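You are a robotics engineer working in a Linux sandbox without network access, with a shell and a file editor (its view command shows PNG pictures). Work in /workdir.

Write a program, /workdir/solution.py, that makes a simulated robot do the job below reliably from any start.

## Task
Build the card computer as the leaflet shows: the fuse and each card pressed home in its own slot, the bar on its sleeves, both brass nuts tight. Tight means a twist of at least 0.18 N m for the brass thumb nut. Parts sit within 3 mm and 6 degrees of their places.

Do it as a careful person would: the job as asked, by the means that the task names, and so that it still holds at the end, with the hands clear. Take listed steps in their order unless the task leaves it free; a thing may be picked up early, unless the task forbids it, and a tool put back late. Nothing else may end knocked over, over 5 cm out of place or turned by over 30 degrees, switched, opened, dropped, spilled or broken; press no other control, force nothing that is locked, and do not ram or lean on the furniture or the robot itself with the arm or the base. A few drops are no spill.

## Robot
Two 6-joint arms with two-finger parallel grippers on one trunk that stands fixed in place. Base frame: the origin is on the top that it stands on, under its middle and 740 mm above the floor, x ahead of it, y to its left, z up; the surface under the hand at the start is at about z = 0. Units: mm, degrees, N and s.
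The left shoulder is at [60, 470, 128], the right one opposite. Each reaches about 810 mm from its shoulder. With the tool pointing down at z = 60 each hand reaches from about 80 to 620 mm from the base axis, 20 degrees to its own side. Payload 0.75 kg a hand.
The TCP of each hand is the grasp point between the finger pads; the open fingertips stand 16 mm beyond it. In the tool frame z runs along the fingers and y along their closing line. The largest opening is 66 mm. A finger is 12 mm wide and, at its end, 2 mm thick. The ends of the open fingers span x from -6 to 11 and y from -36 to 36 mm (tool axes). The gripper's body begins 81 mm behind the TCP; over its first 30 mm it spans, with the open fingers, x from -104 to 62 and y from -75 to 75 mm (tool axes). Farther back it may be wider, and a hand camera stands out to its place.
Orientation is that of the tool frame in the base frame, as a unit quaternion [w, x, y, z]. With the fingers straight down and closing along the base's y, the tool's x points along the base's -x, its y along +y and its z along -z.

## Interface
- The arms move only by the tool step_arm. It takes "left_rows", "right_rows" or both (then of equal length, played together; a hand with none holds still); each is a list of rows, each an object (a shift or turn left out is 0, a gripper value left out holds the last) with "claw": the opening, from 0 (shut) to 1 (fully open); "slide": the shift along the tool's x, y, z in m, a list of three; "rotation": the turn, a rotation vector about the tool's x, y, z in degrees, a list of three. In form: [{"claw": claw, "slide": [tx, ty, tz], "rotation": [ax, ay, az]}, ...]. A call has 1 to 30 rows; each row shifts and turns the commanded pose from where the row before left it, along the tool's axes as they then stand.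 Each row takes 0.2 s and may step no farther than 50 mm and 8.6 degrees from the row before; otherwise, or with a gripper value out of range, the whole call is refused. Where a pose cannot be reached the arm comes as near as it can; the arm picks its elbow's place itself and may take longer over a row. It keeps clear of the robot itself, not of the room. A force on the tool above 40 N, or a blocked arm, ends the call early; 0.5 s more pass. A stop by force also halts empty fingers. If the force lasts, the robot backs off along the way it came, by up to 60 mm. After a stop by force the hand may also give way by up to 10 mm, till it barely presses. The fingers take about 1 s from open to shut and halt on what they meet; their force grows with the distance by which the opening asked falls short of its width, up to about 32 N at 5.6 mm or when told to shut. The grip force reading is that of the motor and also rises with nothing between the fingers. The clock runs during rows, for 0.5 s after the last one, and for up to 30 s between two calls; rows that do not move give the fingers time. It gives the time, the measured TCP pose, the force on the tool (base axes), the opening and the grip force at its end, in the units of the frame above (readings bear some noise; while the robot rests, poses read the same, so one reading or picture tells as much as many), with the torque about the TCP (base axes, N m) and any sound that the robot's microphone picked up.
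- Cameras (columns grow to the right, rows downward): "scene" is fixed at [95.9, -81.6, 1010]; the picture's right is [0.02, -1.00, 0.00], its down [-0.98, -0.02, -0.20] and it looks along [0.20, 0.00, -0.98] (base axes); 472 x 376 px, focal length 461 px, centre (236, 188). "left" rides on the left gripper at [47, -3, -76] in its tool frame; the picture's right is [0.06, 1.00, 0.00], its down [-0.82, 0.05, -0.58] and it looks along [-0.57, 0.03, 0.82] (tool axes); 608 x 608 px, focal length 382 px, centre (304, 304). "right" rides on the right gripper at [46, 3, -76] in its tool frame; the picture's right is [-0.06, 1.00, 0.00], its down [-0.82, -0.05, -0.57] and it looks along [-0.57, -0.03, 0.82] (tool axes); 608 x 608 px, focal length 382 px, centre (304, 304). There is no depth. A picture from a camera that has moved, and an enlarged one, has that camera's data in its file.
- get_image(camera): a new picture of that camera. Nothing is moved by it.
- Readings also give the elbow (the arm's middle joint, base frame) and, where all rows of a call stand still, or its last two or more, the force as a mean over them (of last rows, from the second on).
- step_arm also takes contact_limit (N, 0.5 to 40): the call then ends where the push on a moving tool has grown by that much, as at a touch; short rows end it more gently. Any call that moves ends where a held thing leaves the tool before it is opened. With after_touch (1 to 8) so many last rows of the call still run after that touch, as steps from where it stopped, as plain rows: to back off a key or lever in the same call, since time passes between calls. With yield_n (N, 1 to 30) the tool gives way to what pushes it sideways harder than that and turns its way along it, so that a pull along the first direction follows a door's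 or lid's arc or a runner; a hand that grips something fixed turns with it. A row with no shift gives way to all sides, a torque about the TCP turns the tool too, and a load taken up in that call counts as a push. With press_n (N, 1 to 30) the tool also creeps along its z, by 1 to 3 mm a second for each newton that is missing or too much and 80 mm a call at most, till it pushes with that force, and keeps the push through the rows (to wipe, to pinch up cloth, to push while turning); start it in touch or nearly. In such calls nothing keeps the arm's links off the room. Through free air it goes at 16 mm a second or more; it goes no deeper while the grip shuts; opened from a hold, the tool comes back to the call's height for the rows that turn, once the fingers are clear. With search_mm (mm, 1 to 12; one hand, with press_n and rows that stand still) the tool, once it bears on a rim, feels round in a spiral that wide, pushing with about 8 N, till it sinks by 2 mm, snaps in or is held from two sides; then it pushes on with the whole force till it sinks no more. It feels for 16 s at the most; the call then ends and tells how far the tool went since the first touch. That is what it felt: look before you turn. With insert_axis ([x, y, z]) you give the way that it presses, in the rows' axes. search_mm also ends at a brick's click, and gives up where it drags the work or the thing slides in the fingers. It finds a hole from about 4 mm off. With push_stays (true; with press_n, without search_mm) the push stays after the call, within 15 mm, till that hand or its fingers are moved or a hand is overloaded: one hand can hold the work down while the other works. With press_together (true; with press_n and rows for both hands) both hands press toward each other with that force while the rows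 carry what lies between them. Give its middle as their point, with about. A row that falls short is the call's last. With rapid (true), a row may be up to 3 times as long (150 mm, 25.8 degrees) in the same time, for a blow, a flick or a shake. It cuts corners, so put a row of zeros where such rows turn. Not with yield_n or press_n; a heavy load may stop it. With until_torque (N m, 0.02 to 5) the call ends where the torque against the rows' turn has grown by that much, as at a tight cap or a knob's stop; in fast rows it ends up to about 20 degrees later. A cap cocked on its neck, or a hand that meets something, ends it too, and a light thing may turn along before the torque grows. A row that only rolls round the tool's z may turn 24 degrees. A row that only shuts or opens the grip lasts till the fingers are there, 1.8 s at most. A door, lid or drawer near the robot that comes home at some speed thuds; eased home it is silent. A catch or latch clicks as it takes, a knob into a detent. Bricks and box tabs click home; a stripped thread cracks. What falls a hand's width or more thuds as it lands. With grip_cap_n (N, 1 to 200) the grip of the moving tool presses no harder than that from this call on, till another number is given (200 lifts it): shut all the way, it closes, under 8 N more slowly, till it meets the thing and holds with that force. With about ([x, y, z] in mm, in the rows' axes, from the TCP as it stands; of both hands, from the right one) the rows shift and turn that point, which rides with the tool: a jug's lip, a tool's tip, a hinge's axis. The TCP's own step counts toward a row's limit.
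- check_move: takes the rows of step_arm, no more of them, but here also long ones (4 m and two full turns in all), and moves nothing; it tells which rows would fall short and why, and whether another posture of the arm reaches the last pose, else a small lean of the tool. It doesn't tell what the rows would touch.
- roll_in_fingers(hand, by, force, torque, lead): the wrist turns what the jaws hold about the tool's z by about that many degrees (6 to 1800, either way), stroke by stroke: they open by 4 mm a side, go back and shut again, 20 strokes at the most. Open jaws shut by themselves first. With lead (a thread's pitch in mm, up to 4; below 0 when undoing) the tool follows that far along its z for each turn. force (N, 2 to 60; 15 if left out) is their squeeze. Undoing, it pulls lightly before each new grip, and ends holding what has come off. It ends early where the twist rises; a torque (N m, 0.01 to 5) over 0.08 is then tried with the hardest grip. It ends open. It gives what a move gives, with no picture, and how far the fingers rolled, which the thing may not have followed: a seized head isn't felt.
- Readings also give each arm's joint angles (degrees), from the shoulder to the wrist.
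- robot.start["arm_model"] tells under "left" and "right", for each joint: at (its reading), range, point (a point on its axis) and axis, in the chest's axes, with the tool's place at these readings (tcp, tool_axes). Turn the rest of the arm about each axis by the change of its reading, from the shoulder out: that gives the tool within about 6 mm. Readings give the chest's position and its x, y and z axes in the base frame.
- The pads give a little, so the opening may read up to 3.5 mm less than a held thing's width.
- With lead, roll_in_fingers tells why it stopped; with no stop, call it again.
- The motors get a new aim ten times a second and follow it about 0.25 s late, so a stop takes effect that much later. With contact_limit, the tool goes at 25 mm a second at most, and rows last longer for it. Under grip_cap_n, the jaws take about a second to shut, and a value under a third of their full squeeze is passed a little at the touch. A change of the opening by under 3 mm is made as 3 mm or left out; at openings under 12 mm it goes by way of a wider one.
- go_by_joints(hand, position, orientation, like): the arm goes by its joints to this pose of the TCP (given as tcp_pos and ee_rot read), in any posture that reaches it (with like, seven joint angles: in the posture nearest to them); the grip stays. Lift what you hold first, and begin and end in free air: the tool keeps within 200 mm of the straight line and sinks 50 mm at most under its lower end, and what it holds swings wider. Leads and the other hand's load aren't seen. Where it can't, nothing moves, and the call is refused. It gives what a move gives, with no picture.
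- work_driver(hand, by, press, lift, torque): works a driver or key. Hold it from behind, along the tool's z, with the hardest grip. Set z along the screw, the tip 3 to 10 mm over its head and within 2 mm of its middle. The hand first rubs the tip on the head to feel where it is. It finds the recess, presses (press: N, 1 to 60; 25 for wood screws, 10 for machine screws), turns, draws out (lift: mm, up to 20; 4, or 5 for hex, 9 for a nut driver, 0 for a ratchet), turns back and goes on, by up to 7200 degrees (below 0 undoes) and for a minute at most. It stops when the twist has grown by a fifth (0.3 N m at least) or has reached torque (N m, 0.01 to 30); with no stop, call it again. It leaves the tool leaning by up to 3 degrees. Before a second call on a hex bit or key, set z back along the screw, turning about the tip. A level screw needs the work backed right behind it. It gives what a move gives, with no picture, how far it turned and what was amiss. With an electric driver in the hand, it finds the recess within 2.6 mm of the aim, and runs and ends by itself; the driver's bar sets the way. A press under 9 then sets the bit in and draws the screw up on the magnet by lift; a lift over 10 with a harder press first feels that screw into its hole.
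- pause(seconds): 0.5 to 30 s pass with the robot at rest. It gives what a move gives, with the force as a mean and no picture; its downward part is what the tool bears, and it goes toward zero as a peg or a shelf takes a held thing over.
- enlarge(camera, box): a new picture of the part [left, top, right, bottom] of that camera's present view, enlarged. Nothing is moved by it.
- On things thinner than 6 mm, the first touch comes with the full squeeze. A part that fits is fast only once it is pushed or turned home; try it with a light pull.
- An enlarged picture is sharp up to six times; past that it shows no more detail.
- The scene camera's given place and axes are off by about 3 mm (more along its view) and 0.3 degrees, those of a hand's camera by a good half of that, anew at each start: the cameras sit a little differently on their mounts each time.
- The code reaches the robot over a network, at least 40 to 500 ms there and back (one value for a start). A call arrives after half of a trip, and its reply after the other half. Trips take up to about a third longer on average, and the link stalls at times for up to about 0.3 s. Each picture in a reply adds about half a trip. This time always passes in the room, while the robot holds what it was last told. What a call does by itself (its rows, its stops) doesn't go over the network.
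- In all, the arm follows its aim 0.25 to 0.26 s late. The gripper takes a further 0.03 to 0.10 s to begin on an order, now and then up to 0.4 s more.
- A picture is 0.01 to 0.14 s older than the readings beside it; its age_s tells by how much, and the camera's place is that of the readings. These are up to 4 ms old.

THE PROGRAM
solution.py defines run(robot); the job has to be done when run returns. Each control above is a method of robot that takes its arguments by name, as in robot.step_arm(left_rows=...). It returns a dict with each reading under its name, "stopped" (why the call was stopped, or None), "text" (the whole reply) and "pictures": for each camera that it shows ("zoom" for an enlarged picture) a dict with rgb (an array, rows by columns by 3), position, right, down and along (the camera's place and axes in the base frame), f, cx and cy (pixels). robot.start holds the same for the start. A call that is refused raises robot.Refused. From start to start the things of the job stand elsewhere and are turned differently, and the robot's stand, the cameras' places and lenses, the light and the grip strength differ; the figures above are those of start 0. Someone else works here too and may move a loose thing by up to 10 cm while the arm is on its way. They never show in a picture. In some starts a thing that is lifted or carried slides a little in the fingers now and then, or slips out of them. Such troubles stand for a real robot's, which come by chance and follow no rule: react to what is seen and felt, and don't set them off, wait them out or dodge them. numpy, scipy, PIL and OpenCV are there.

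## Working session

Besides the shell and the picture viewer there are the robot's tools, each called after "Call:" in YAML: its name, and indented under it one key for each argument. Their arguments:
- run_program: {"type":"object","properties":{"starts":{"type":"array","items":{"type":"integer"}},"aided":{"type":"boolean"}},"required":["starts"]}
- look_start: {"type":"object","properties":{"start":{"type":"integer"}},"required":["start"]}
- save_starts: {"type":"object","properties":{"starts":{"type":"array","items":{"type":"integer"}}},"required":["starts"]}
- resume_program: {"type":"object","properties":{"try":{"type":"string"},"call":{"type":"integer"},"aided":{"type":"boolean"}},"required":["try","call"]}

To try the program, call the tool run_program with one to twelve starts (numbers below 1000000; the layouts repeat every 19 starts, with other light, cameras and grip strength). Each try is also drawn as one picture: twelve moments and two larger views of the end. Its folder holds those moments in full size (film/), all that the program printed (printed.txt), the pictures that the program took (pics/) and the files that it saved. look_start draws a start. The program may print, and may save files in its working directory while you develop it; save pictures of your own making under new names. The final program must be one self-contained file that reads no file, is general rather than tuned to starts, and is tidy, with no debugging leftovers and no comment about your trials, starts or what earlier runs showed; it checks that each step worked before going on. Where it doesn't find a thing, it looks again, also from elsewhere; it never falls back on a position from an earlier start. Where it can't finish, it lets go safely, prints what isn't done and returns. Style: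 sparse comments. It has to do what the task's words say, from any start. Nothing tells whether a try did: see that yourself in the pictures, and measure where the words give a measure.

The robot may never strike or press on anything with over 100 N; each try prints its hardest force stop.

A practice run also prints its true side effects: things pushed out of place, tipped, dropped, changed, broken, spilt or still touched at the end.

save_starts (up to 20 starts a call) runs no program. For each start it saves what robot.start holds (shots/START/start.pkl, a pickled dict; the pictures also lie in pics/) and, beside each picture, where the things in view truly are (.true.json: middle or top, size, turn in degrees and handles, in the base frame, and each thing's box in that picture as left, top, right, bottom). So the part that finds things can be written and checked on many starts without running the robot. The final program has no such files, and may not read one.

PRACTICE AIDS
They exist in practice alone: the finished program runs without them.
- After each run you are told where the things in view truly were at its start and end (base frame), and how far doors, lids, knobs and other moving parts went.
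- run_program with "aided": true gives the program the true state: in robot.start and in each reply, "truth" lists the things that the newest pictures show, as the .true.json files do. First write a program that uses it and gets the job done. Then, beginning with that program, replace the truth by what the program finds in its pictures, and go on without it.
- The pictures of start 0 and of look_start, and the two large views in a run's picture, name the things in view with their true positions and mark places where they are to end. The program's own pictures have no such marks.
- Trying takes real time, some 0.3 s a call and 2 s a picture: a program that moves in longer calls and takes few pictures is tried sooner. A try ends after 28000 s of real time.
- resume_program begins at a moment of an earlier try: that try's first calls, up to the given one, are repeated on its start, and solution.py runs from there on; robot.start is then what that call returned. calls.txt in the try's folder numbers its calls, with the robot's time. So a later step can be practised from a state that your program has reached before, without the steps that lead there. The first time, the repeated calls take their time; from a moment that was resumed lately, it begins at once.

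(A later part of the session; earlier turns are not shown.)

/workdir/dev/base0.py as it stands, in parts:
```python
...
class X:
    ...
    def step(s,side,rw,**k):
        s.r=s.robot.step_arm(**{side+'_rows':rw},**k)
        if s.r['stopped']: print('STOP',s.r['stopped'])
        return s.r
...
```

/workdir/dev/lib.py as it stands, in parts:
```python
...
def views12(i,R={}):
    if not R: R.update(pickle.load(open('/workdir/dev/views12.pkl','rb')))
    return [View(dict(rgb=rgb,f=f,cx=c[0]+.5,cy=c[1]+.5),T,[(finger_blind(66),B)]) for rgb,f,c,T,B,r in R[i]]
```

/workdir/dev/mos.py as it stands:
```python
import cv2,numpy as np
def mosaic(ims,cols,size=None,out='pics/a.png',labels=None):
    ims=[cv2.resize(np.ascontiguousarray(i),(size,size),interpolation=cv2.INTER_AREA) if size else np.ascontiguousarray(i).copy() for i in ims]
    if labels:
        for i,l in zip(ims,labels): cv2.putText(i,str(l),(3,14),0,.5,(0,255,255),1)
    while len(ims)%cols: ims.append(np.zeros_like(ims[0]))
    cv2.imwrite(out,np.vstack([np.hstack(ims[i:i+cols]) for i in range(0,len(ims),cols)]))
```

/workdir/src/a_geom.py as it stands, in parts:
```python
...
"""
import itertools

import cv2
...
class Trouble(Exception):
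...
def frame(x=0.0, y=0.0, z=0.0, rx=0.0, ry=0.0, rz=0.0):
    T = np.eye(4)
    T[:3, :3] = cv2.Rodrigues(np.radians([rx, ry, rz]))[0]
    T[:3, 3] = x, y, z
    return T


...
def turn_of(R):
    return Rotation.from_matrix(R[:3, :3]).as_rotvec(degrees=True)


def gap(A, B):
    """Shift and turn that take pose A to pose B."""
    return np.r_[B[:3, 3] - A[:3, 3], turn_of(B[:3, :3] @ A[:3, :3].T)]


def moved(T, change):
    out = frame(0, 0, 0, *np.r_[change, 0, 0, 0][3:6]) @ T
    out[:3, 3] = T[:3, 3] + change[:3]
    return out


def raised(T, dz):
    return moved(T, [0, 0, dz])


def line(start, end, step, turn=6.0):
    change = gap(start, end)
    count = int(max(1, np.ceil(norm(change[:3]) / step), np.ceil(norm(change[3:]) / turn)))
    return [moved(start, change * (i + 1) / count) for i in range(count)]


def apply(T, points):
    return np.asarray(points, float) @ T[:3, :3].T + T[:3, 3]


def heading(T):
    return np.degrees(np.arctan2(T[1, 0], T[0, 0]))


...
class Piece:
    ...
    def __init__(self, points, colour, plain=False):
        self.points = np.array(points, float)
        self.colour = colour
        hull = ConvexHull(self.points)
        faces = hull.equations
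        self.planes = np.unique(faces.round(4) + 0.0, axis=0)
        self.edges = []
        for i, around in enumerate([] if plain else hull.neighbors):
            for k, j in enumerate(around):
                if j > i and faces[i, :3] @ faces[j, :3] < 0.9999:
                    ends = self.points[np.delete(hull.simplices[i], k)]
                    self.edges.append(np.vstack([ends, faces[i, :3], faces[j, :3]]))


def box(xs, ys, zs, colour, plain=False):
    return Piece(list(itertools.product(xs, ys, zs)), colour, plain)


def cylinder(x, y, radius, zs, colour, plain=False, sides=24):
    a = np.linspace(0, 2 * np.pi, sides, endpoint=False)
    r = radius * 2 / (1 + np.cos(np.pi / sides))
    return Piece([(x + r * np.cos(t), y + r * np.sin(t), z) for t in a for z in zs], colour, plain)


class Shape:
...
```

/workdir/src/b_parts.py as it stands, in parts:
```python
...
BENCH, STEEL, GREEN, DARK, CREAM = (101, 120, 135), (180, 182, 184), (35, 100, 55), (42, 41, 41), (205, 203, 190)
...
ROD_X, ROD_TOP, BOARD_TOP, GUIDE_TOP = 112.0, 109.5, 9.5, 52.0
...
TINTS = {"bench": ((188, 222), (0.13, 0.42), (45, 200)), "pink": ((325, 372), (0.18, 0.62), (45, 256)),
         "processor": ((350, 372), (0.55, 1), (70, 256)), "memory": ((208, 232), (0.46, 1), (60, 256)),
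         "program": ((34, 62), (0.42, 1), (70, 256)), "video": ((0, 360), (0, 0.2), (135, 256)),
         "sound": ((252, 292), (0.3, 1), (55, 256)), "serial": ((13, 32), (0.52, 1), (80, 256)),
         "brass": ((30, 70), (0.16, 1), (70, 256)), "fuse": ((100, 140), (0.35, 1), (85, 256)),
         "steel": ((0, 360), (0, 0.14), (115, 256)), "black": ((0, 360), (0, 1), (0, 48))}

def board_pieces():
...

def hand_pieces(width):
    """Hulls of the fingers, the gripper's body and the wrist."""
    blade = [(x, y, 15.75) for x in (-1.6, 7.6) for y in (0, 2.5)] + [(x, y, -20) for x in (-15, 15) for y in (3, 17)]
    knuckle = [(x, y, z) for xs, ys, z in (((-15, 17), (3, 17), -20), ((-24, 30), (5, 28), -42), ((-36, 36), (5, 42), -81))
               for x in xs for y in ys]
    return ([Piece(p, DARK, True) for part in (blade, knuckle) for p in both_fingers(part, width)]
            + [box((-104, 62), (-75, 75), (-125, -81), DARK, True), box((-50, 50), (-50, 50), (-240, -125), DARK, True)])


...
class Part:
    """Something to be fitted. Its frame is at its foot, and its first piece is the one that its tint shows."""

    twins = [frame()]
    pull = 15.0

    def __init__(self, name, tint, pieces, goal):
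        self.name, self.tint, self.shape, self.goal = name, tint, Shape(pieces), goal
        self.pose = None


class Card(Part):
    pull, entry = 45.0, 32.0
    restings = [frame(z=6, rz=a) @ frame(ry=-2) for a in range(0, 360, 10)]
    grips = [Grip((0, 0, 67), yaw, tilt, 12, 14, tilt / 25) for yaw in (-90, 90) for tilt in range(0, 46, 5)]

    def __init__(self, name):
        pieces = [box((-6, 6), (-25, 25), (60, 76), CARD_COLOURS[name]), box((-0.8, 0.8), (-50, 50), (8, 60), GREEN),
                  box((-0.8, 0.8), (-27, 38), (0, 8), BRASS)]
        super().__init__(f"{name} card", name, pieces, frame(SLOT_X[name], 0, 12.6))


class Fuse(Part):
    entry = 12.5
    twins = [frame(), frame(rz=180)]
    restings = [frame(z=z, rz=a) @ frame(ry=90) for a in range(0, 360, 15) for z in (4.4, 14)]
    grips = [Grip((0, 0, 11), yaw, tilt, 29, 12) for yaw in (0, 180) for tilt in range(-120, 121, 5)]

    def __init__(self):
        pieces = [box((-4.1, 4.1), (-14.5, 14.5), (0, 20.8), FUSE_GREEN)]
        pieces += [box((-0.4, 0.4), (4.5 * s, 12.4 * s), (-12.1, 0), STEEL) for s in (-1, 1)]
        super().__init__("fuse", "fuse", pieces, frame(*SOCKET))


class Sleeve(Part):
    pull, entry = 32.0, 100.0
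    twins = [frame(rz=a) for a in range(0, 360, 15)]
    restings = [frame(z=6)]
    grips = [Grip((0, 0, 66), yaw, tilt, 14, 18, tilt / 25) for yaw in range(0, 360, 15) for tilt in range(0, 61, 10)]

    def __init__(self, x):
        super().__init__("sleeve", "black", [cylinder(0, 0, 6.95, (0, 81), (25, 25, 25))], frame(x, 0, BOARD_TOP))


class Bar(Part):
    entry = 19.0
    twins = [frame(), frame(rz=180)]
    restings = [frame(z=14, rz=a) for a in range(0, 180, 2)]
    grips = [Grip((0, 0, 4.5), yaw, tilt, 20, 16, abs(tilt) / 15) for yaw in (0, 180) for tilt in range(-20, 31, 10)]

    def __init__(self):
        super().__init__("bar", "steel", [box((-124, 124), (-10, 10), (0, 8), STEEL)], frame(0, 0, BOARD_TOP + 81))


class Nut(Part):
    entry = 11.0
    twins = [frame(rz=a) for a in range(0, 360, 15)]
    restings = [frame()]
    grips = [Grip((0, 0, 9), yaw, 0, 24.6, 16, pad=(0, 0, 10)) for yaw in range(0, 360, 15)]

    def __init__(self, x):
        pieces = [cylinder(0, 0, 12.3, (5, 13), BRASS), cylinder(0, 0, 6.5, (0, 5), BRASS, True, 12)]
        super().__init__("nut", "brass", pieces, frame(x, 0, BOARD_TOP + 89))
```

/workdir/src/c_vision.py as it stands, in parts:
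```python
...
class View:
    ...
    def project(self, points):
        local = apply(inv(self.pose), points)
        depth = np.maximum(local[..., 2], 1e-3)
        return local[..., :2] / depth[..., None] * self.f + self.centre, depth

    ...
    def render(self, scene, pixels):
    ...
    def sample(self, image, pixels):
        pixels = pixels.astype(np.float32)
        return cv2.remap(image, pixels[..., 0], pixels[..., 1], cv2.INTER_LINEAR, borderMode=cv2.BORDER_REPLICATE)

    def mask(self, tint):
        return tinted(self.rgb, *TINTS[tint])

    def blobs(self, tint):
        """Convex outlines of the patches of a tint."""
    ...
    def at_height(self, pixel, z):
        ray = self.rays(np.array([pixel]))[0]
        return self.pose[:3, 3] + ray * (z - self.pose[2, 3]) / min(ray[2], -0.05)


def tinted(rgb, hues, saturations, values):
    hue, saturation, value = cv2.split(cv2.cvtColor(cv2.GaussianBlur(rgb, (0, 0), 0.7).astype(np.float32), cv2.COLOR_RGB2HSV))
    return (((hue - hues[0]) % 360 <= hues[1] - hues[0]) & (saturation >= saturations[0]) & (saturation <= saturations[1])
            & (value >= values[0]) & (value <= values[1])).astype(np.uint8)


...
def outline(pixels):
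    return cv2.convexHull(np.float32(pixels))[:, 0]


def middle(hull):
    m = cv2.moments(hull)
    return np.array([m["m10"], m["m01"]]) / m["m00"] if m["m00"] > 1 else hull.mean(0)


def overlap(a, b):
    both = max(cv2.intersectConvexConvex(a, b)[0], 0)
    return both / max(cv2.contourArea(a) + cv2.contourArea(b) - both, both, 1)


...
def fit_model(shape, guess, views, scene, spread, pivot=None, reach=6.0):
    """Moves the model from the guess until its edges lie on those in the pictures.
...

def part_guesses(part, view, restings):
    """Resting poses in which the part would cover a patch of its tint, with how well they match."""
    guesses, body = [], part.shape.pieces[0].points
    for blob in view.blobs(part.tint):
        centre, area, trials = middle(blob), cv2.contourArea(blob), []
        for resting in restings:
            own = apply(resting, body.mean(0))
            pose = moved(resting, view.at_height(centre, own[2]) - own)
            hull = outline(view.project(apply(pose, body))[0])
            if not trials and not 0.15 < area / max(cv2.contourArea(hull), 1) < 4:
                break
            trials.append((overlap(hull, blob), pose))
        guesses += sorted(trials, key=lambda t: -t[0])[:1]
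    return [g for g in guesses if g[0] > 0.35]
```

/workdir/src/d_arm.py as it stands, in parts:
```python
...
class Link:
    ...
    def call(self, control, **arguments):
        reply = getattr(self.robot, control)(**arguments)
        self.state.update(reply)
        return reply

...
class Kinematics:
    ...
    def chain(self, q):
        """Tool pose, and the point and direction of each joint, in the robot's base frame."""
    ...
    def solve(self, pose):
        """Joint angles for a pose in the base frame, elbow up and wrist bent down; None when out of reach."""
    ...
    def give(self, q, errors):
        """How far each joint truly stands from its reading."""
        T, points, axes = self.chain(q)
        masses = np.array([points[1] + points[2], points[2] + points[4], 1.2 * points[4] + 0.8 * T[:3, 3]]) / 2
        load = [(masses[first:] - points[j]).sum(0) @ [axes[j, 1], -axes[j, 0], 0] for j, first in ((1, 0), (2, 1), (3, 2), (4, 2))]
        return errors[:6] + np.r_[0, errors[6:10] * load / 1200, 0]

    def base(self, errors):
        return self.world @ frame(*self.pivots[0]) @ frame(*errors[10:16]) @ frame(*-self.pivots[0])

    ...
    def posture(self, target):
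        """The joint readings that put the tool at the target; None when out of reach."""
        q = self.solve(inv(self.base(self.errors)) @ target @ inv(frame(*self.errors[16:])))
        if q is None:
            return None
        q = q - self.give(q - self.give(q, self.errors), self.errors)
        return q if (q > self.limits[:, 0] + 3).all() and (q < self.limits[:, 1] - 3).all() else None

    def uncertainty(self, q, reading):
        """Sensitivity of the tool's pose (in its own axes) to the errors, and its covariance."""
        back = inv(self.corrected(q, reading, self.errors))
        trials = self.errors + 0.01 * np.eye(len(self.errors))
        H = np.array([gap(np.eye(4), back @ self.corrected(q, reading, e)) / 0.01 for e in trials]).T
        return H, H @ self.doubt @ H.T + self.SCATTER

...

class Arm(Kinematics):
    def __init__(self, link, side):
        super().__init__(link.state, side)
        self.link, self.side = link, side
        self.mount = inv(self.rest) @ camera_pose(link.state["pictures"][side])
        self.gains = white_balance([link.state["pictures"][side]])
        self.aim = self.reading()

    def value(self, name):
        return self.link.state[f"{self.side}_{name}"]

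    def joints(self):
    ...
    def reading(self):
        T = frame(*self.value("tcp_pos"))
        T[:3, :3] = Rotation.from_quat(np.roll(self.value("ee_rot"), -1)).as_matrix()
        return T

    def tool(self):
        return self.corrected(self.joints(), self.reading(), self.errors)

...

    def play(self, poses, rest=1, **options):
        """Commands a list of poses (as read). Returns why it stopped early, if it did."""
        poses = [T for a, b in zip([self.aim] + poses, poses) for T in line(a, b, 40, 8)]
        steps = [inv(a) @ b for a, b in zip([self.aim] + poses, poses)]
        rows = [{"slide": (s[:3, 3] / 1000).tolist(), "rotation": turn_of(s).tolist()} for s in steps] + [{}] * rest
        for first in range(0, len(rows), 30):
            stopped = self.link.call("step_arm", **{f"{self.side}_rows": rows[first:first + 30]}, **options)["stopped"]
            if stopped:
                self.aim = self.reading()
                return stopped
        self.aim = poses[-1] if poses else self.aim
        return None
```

View /workdir/pics/a.png

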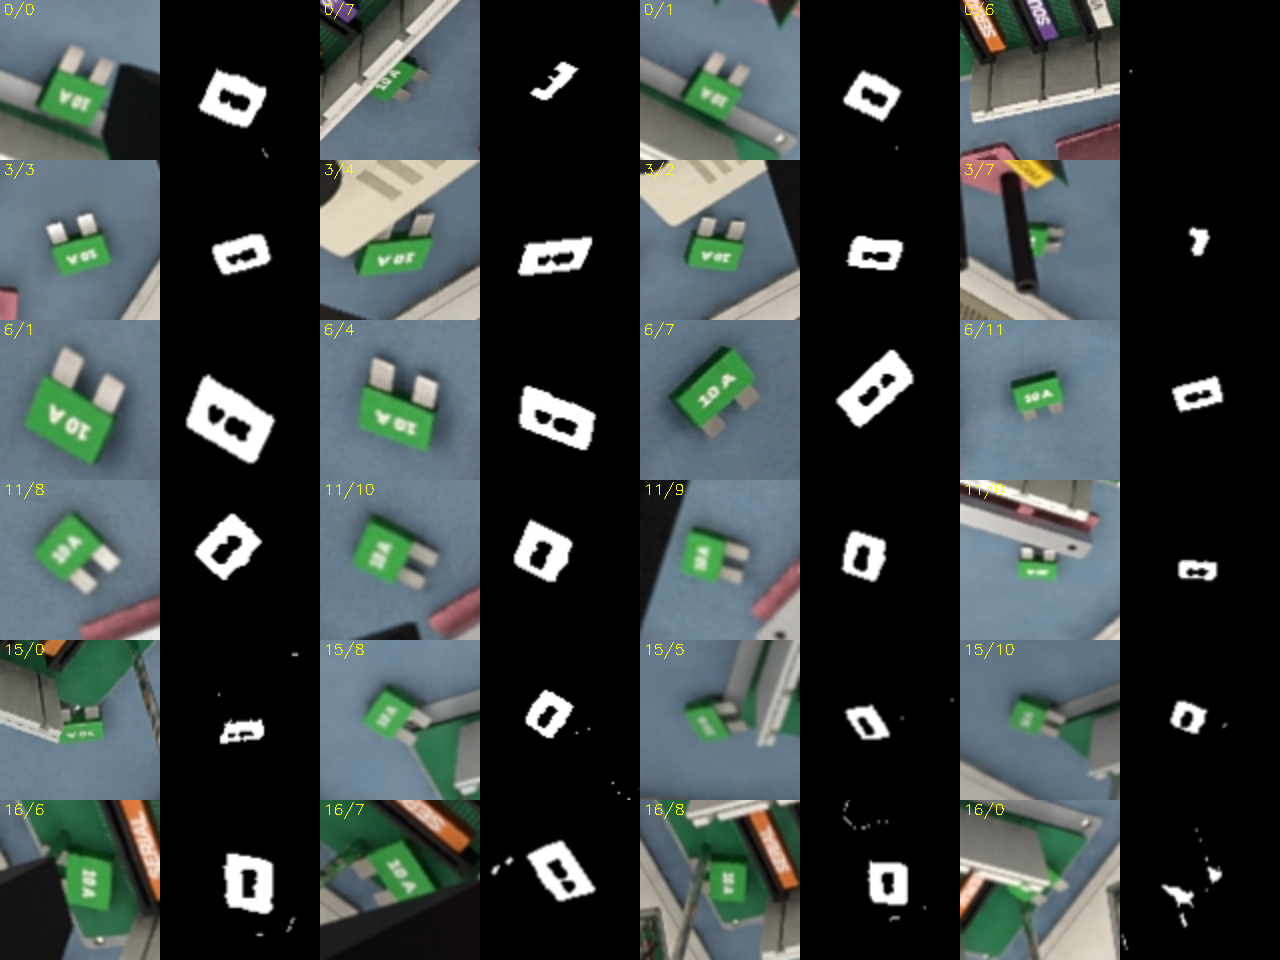

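```bash
cd /workdir; python3 - <<'E'
s=open('src/c_vision.py').read()
a=s.index('def part_guesses')
s=s[:a]+'''def part_guesses(part, view, scene):
    """Resting poses in which the part would cover a patch of its tint that the scene doesn't account for."""
    guesses, body = [], part.shape.pieces[0].points
    for blob in view.blobs(part.tint):
        centre, area, trials = middle(blob), cv2.contourArea(blob), []
        if tinted(view.render(scene, centre[None])[1][None], *TINTS[part.tint]).any():
            continue
        for restings in part.restings:
            for resting in restings:
                own = apply(resting, body.mean(0))
                pose = moved(resting, view.at_height(centre, own[2]) - own)
                hull = outline(view.project(apply(pose, body))[0])
                if resting is restings[0] and not 0.15 < area / max(cv2.contourArea(hull), 1) < 4:
                    break
                trials.append((overlap(hull, blob), pose))
        trials.sort(key=lambda t: -t[0])
        kept = []
        for match, pose in trials:
            if match > max(0.4, 0.75 * trials[0][0]) and all(norm(gap(pose, T)[3:]) > 50 for _, T in kept):
                kept.append((match, pose))
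        guesses += kept
    return guesses
'''
open('src/c_vision.py','w').write(s)

s=open('src/b_parts.py').read()
s=s.replace('''    restings = [frame(z=6, rz=a) @ frame(ry=-2) for a in range(0, 360, 10)]''','''    restings = [[frame(z=6, rz=a) @ frame(ry=-2) for a in range(-90, 90, 10)]]''')
s=s.replace('''restings = [frame(z=z, rz=a) @ frame(ry=90) for a in range(0, 360, 15) for z in (4.4, 14)]''','''restings = [[frame(z=6, rz=a) @ frame(ry=90) for a in range(0, 360, 15)]]
    spread = [5, 5, 5, 9, 9, 9]''')
s=s.replace('''restings = [frame(z=6)]''','''restings = [[frame(z=6)]]
    spread = [6, 6, 3, 1.5, 1.5, 0.01]''')
s=s.replace('''restings = [frame(z=14, rz=a) for a in range(0, 180, 2)]''','''restings = [[frame(z=14, rz=a) for a in range(-90, 90, 2)]]
    spread = [10, 6, 4, 1, 1, 4]''')
s=s.replace('''restings = [frame()]''','''restings = [[frame()]]
    spread = [6, 6, 3, 1.5, 1.5, 0.01]''')
s=s.replace('''    pull = 15.0
''','''    pull = 15.0
    spread = [6, 6, 3, 2, 2, 6]
''')
s=s.replace('''        self.pose = None
''','''        self.centre = self.shape.pieces[0].points.mean(0)
        self.pose = None

    def place(self):
        return apply(self.pose, self.centre)
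''')
s=s.replace('''        super().__init__("bar", "steel", [box((-124, 124), (-10, 10), (0, 8), STEEL)], frame(0, 0, BOARD_TOP + 81))''','''        pieces = [box((-124, 124), (-10, 10), (0, 8), STEEL)] + [cylinder(x, 0, 3.3, (7.9, 8.02), DARK, sides=10) for x in (-ROD_X, ROD_X)]
        super().__init__("bar", "steel", pieces, frame(0, 0, BOARD_TOP + 81))''')
s=s.replace('"steel": ((0, 360), (0, 0.14), (115, 256))','"steel": ((0, 360), (0, 0.15), (85, 256))')
s=s.replace('''def hand_pieces(width):''','''def hand_pieces(width):''')
open('src/b_parts.py','w').write(s)

s=open('src/a_geom.py').read()
s=s.replace('''        self.planes = np.unique(''','''        self.triangles = self.points[hull.simplices]
        self.planes = np.unique(''')
s=s.replace('''

def box(''','''
    def surface(self, spacing):
        points = []
        for corners in self.triangles:
            n = int(norm(corners - np.roll(corners, 1, 0), axis=1).max() / spacing * 1.3) + 1
            points.append(np.array([(i, j, n - i - j) for i in range(n + 1) for j in range(n + 1 - i)]) / n @ corners)
        points = np.vstack([self.points] + points)
        return np.vstack([self.points, points[np.unique((points / spacing).round(), axis=0, return_index=True)[1]]])


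def box(''')
s=s.replace("import itertools\n","import functools\nimport itertools\n")
open('src/a_geom.py','w').write(s)

s=open('src/d_arm.py').read()
a=s.index('    def play(self')
s=s[:a]+'''    def step(self, rows, **options):
        return self.link.call("step_arm", **{f"{self.side}_rows": rows}, **options)

    def claw(self, opening, **options):
        self.step([{"claw": float(np.clip(opening / 66, 0, 1))}, {}], **options)

    def play(self, poses, rest=1, **options):
        """Commands a list of poses (as read). Returns why it stopped early, if it did."""
        poses = [T for a, b in zip([self.aim] + poses, poses) for T in line(a, b, 40, 8)]
        for first in range(0, len(poses), 26):
            chunk, before = poses[first:first + 26], self.reading()
            steps = [inv(a) @ b for a, b in zip([self.aim] + chunk, chunk)]
            rows = [{"slide": (s[:3, 3] / 1000).tolist(), "rotation": turn_of(s).tolist()} for s in steps]
            stopped = self.step(rows + [{}] * rest, **options)["stopped"]
            if stopped:
                got = moved(self.aim, gap(before, self.reading()))
                path = [T for a, b in zip([self.aim] + chunk, chunk) for T in line(a, b, 0.5)]
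                self.aim = min(path, key=lambda T: norm(gap(T, got)))
                return stopped
            self.aim = chunk[-1]
        return None

    def nudged(self, change):
        """The present command, shifted and turned in world axes."""
        return moved(self.aim, (np.reshape(np.r_[change, 0, 0, 0][:6], (2, 3)) @ self.world[:3, :3]).ravel())

    def shift(self, change, step=12.0, **options):
        return self.play(line(self.aim, self.nudged(change), step), **options)

    def swing(self, postures):
        stopped = self.play([self.chain(q)[0] for q in postures])
        if stopped:
            self.aim = self.reading()
            raise Trouble(f"the {self.side} arm was stopped on its way ({stopped})")

    def settle(self, target, tip=np.eye(4), within=0.5, tries=8):
        """Steers to the target. Every try comes in from above and from the same side, so that friction acts alike."""
        q, above = self.posture(target), self.posture(raised(target, 12))
        if q is None or above is None:
            raise Trouble(f"the {self.side} arm cannot reach its target")
        slack = np.copysign(np.maximum(np.abs(above - q), self.SLACK), above - q)
        for attempt in range(tries):
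            q = self.solve(self.nudged(gap(self.tool(), target) * (0.75 if attempt else 1)))
            if q is None:
                break
            self.swing([q + k * slack for k in (0.5, 1, 1, 0.66, 0.33, 0.13, 0)])
            miss = gap(self.tool() @ tip, target @ tip)
            if norm(miss[:2]) < within and abs(miss[2]) < 3 * within and norm(miss[3:]) < 1.5 * within:
                return True
        return False

    def lower(self, target, tip=np.eye(4), step=8.0, limit=9.0, steer=0.5):
        """Goes straight down to the target's height, or until something is in the way. Returns the height left."""
        stalls = 0
        for _ in range(40):
            miss = gap(self.tool() @ tip, target @ tip)
            if miss[2] > -0.5 or stalls > 1:
                break
            drop = min(step if not stalls else 3.0, max(-0.9 * miss[2], 1.0))
            self.shift(np.r_[steer * np.clip(miss[:2], -1, 1), -drop], 3.0, contact_limit=limit)
            progress = gap(self.tool() @ tip, target @ tip)[2] - miss[2]
            stalls = stalls + 1 if progress < 0.35 * drop else 0
        return -miss[2]
'''
s=s.replace('''class Arm(Kinematics):
''','''class Arm(Kinematics):
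    SLACK = np.array([1.0, 1.5, 1.2, 1.4, 0.7, 0.8])

''')
s=s.replace('''    def uncertainty(''','''    def predict(self, q):
        return self.base(self.errors) @ self.chain(q + self.give(q, self.errors))[0] @ frame(*self.errors[16:])

    def strain(self, target):
        """A cost that grows as the arm nears a stretched elbow, a straight wrist or a joint's limit."""
        q = self.posture(target)
        if q is None or q[2] < 26 or q[4] < 15:
            return np.inf
        room = np.minimum(q - self.limits[:, 0], self.limits[:, 1] - q)
        return (max(0, 60 - q[2]) / 15) ** 2 + (max(0, 40 - q[4]) / 15) ** 2 + np.maximum(0, 2 - room / 8).sum() + abs(q[5]) / 300

    def uncertainty(''')
open('src/d_arm.py','w').write(s)
E
cat > src/e_bench.py <<'E'


# ---------------------------------------------------------------- what is on the bench

CELL, CORNER, CELLS = 2.0, -600.0, 650


def cells_of(points):
    return np.clip(np.round((points[..., :2] - CORNER) / CELL).astype(int), 0, CELLS - 1)


def disc(radius):
    return cv2.getStructuringElement(cv2.MORPH_ELLIPSE, (2 * int(radius / CELL) + 1,) * 2)


def height_map(scene):
    heights = np.zeros((CELLS, CELLS), np.float32)
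    tops = [apply(pose, piece.points) for shape, pose in scene for piece in shape.pieces]
    for points in sorted(tops, key=lambda p: p[:, 2].max()):
        cv2.fillConvexPoly(heights, cv2.convexHull(cells_of(points)[:, ::-1].astype(np.int32)), float(points[:, 2].max()))
    return heights


@functools.lru_cache(None)
def hand_points(width):
    pieces = hand_pieces(width)
    return [np.vstack([p.surface(spacing) for p in pieces[i:i + 2]]) for i, spacing in ((0, 3), (2, 5), (4, 10))]


class Terrain:
    """A height map, grown by several margins."""

    MARGINS = ((0, 2, 4), (2, 4, 10), (4, 10, 20))

    def __init__(self, heights):
        self.grown = {m: cv2.dilate(heights, disc(m)) for m in (0, 2, 4, 10, 20)}

    def depth(self, points, margin):
        """How far the lowest of the points lies under the grown surface."""
        i, j = cells_of(points).T
        return (self.grown[margin][i, j] - points[:, 2]).max()

    def crowding(self, tool, width):
        """A cost for how near the hand comes to things; infinite if it touches."""
        groups = [apply(tool, points) for points in hand_points(round(width))]
        for margins, cost in zip(self.MARGINS, (np.inf, 8.0, 2.0)):
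            if any(self.depth(g, m) + k * m > 0 for g, m, k in zip(groups, margins, (0, 0.7, 0.7))):
                return cost
        return 0.0


class Bench:
    def __init__(self):
        self.board = Shape(board_pieces())
        self.parts = [Card(name) for name in ("video", "sound", "serial", "processor", "memory", "program")]
        self.parts += [Fuse(), Sleeve(ROD_X), Sleeve(-ROD_X), Bar(), Nut(ROD_X), Nut(-ROD_X)]
        self.ground = np.zeros((CELLS, CELLS), np.float32)

    def scene(self, without=None):
        return [(self.board, np.eye(4))] + [(p.shape, p.pose) for p in self.parts if p.pose is not None and p is not without]

    def terrain(self, without=None):
        return Terrain(np.maximum(self.ground, height_map(self.scene(without))))

    def chart(self, views, trunk):
        """Bounds the heights of unknown things: they rise from wherever the bare bench was never seen."""
        axis = CORNER + CELL * np.arange(CELLS)
        grid = np.stack(np.meshgrid(axis, axis, 0.0, indexing="ij"), -1)[:, :, 0]
        bare, low = np.zeros((2, CELLS, CELLS), np.uint8)
        for view in views:
            pixels, depth = view.project(grid)
            seen = (pixels > 2).all(2) & (pixels < view.size - 3).all(2) & (norm(grid - view.pose[:3, 3], axis=2) < 2 * view.pose[2, 3])
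            known = view.mask("pink")
            for shape, pose in self.scene():
                for piece in shape.pieces:
                    corners, ahead = view.project(apply(pose, piece.points))
                    if ahead.min() > 30 and apply(pose, piece.points)[:, 2].max() < 100:
                        cv2.fillConvexPoly(known, outline(corners).astype(np.int32), 1)
            bare |= seen & (view.sample(view.mask("bench"), pixels) > 0)
            low |= seen & (view.sample(cv2.dilate(known, np.ones((3, 3))), pixels) > 0)
        bare = cv2.morphologyEx(bare, cv2.MORPH_OPEN, disc(4))
        bare |= cv2.dilate(height_map(self.scene()), disc(6)) > 0
        covered = cv2.morphologyEx(1 - bare, cv2.MORPH_OPEN, disc(2))
        unknown = cv2.morphologyEx(covered & (1 - low), cv2.MORPH_OPEN, disc(6))
        near, inside = (CELL * cv2.distanceTransform(m, cv2.DIST_L2, 5) for m in (covered, unknown))
        self.ground = np.maximum.reduce([np.minimum(4 * near, 37), np.minimum(4 * inside, 100), np.minimum(1.6 * inside, 270)])
        self.ground[norm(grid[..., :2] - trunk[:2], axis=2) < 35] = 900

    def refit(self, part, guess, views, reach=7.0):
        pivot = guess @ frame(*part.centre)
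        return fit_model(part.shape, guess, views, self.scene(part), part.spread, pivot, reach)

    def search(self, part, views, near=None, radius=np.inf):
        """Finds the part in any of the views. Returns whether it did."""
        others = [p.place() for p in self.parts if p.name == part.name and p is not part and p.pose is not None]
        guesses = []
        for view in views:
            for match, pose in part_guesses(part, view, self.scene(part)):
                place = apply(pose, part.centre)
                sight = view.pose[:3, 3] - place
                if (sight[2] > 0.5 * norm(sight) and all(norm(place - other) > 23 for other in others)
                        and (near is None or norm(place - near) < radius)):
                    guesses.append((match - norm(sight) / 2000, pose, view))
        best, found = 0.0, None
        for match, pose, view in sorted(guesses, key=lambda g: -g[0])[:10]:
            fit = self.refit(part, pose, [view])
            if fit.score > part.least and match * fit.score ** 2 > best:
                best, found = match * fit.score ** 2, fit.pose
        if found is not None:
            part.pose = found
        return found is not None
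E
sed -i 's/^    pull = 15.0$/    pull, least = 15.0, 0.7/; s/    pull, entry = 45.0, 32.0/    pull, entry, least = 45.0, 32.0, 0.45/' src/b_parts.py
cd dev; cat > t9.py <<'E'
from lib import *
LL=pickle.load(open('layouts.pkl','rb')); ims=[]; out={}
N={'fuse':'green blade fuse','sleeve':'spacer sleeve','bar':'holding bar','nut':'brass thumb nut'}
for i in (0,1,3,5,6,7,10,11,13,15,16,18):
    V=views12(i); b=np.r_[LL[i]['board'],0]; t0=time.time(); B=Bench(); s=''
    for p in B.parts:
        if not B.search(p,V): s+=' '+p.name+':NONE'; continue
        mid=(p.shape.points.min(0)+p.shape.points.max(0))/2
        t=min(LL[i][N.get(p.name,p.name)],key=lambda t:norm(apply(p.pose,mid)-t['centre']+b))
        s+=' %.0f'%norm(apply(p.pose,mid)-t['centre']+b)
        if 'card' in p.name or p.name=='bar': s+='/%.0f'%((heading(p.pose)-t['yaw'])%180-90)
    t1=time.time(); B.chart(V,-b); print(i,s,'%.0f %.0f s'%(t1-t0,time.time()-t1))
    h=np.maximum(B.ground,height_map(B.scene())); ims.append(cv2.applyColorMap(np.uint8(np.clip(np.sqrt(h)*15,0,255))[470:70:-1,540:90:-1],cv2.COLORMAP_TURBO)); out[i]=B
mosaic(ims,4,out='../pics/a.png'); pickle.dump({i:(B.ground,[p.pose for p in B.parts]) for i,B in out.items()},open('benches.pkl','wb'))
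E
python3 t9.py
```

```text
0  3/-0 6/0 5/-1 2/-0 2/-0 3/-0 7 4 8 2/0 3 4 5 1 s
1  3/-1 2/0 2/-0 4/2 8/0 3/-1 2 7 7 13/-0 4 5 6 1 s
3  3/1 3/-0 1/-0 2/-0 4/0 3/-1 4 6 12 3/-0 3 6 6 1 s
5  2/-1 3/2 4/-1 8/-1 4/-0 4/-0 11 7 3 15/0 3 6 6 1 s
6  4/0 3/-1 2/-0 6/-1 4/0 3/-1 3 2 6 3/0 3 5 6 1 s
7  2/-1 6/-1 3/-0 3/0 2/0 5/-0 3 4 5 15/0 3 5 6 1 s
10  2/1 1/1 3/1 3/1 4/0 3/0 3 2 7 3/-0 4 7 6 1 s
11  7/0 4/0 5/2 2/1 8/1 4/0 4 6 5 4/-0 2 7 6 1 s
13  5/-0 3/-0 3/-1 3/0 4/0 4/-0 3 3 3 3/-0 3 3 6 1 s
15  5/1 2/0 2/-1 7/0 2/1 2/3 2 13 6 3/0 4 7 5 1 s
16  5/-1 3/0 2/-0 7/-1 1/-1 3/0 fuse:NONE 5 9 3/-0 3 5 6 1 s
18  3/-0 3/1 2/-0 6/-0 3/1 3/0 3 6 2 3/-0 4 4 5 1 s
```

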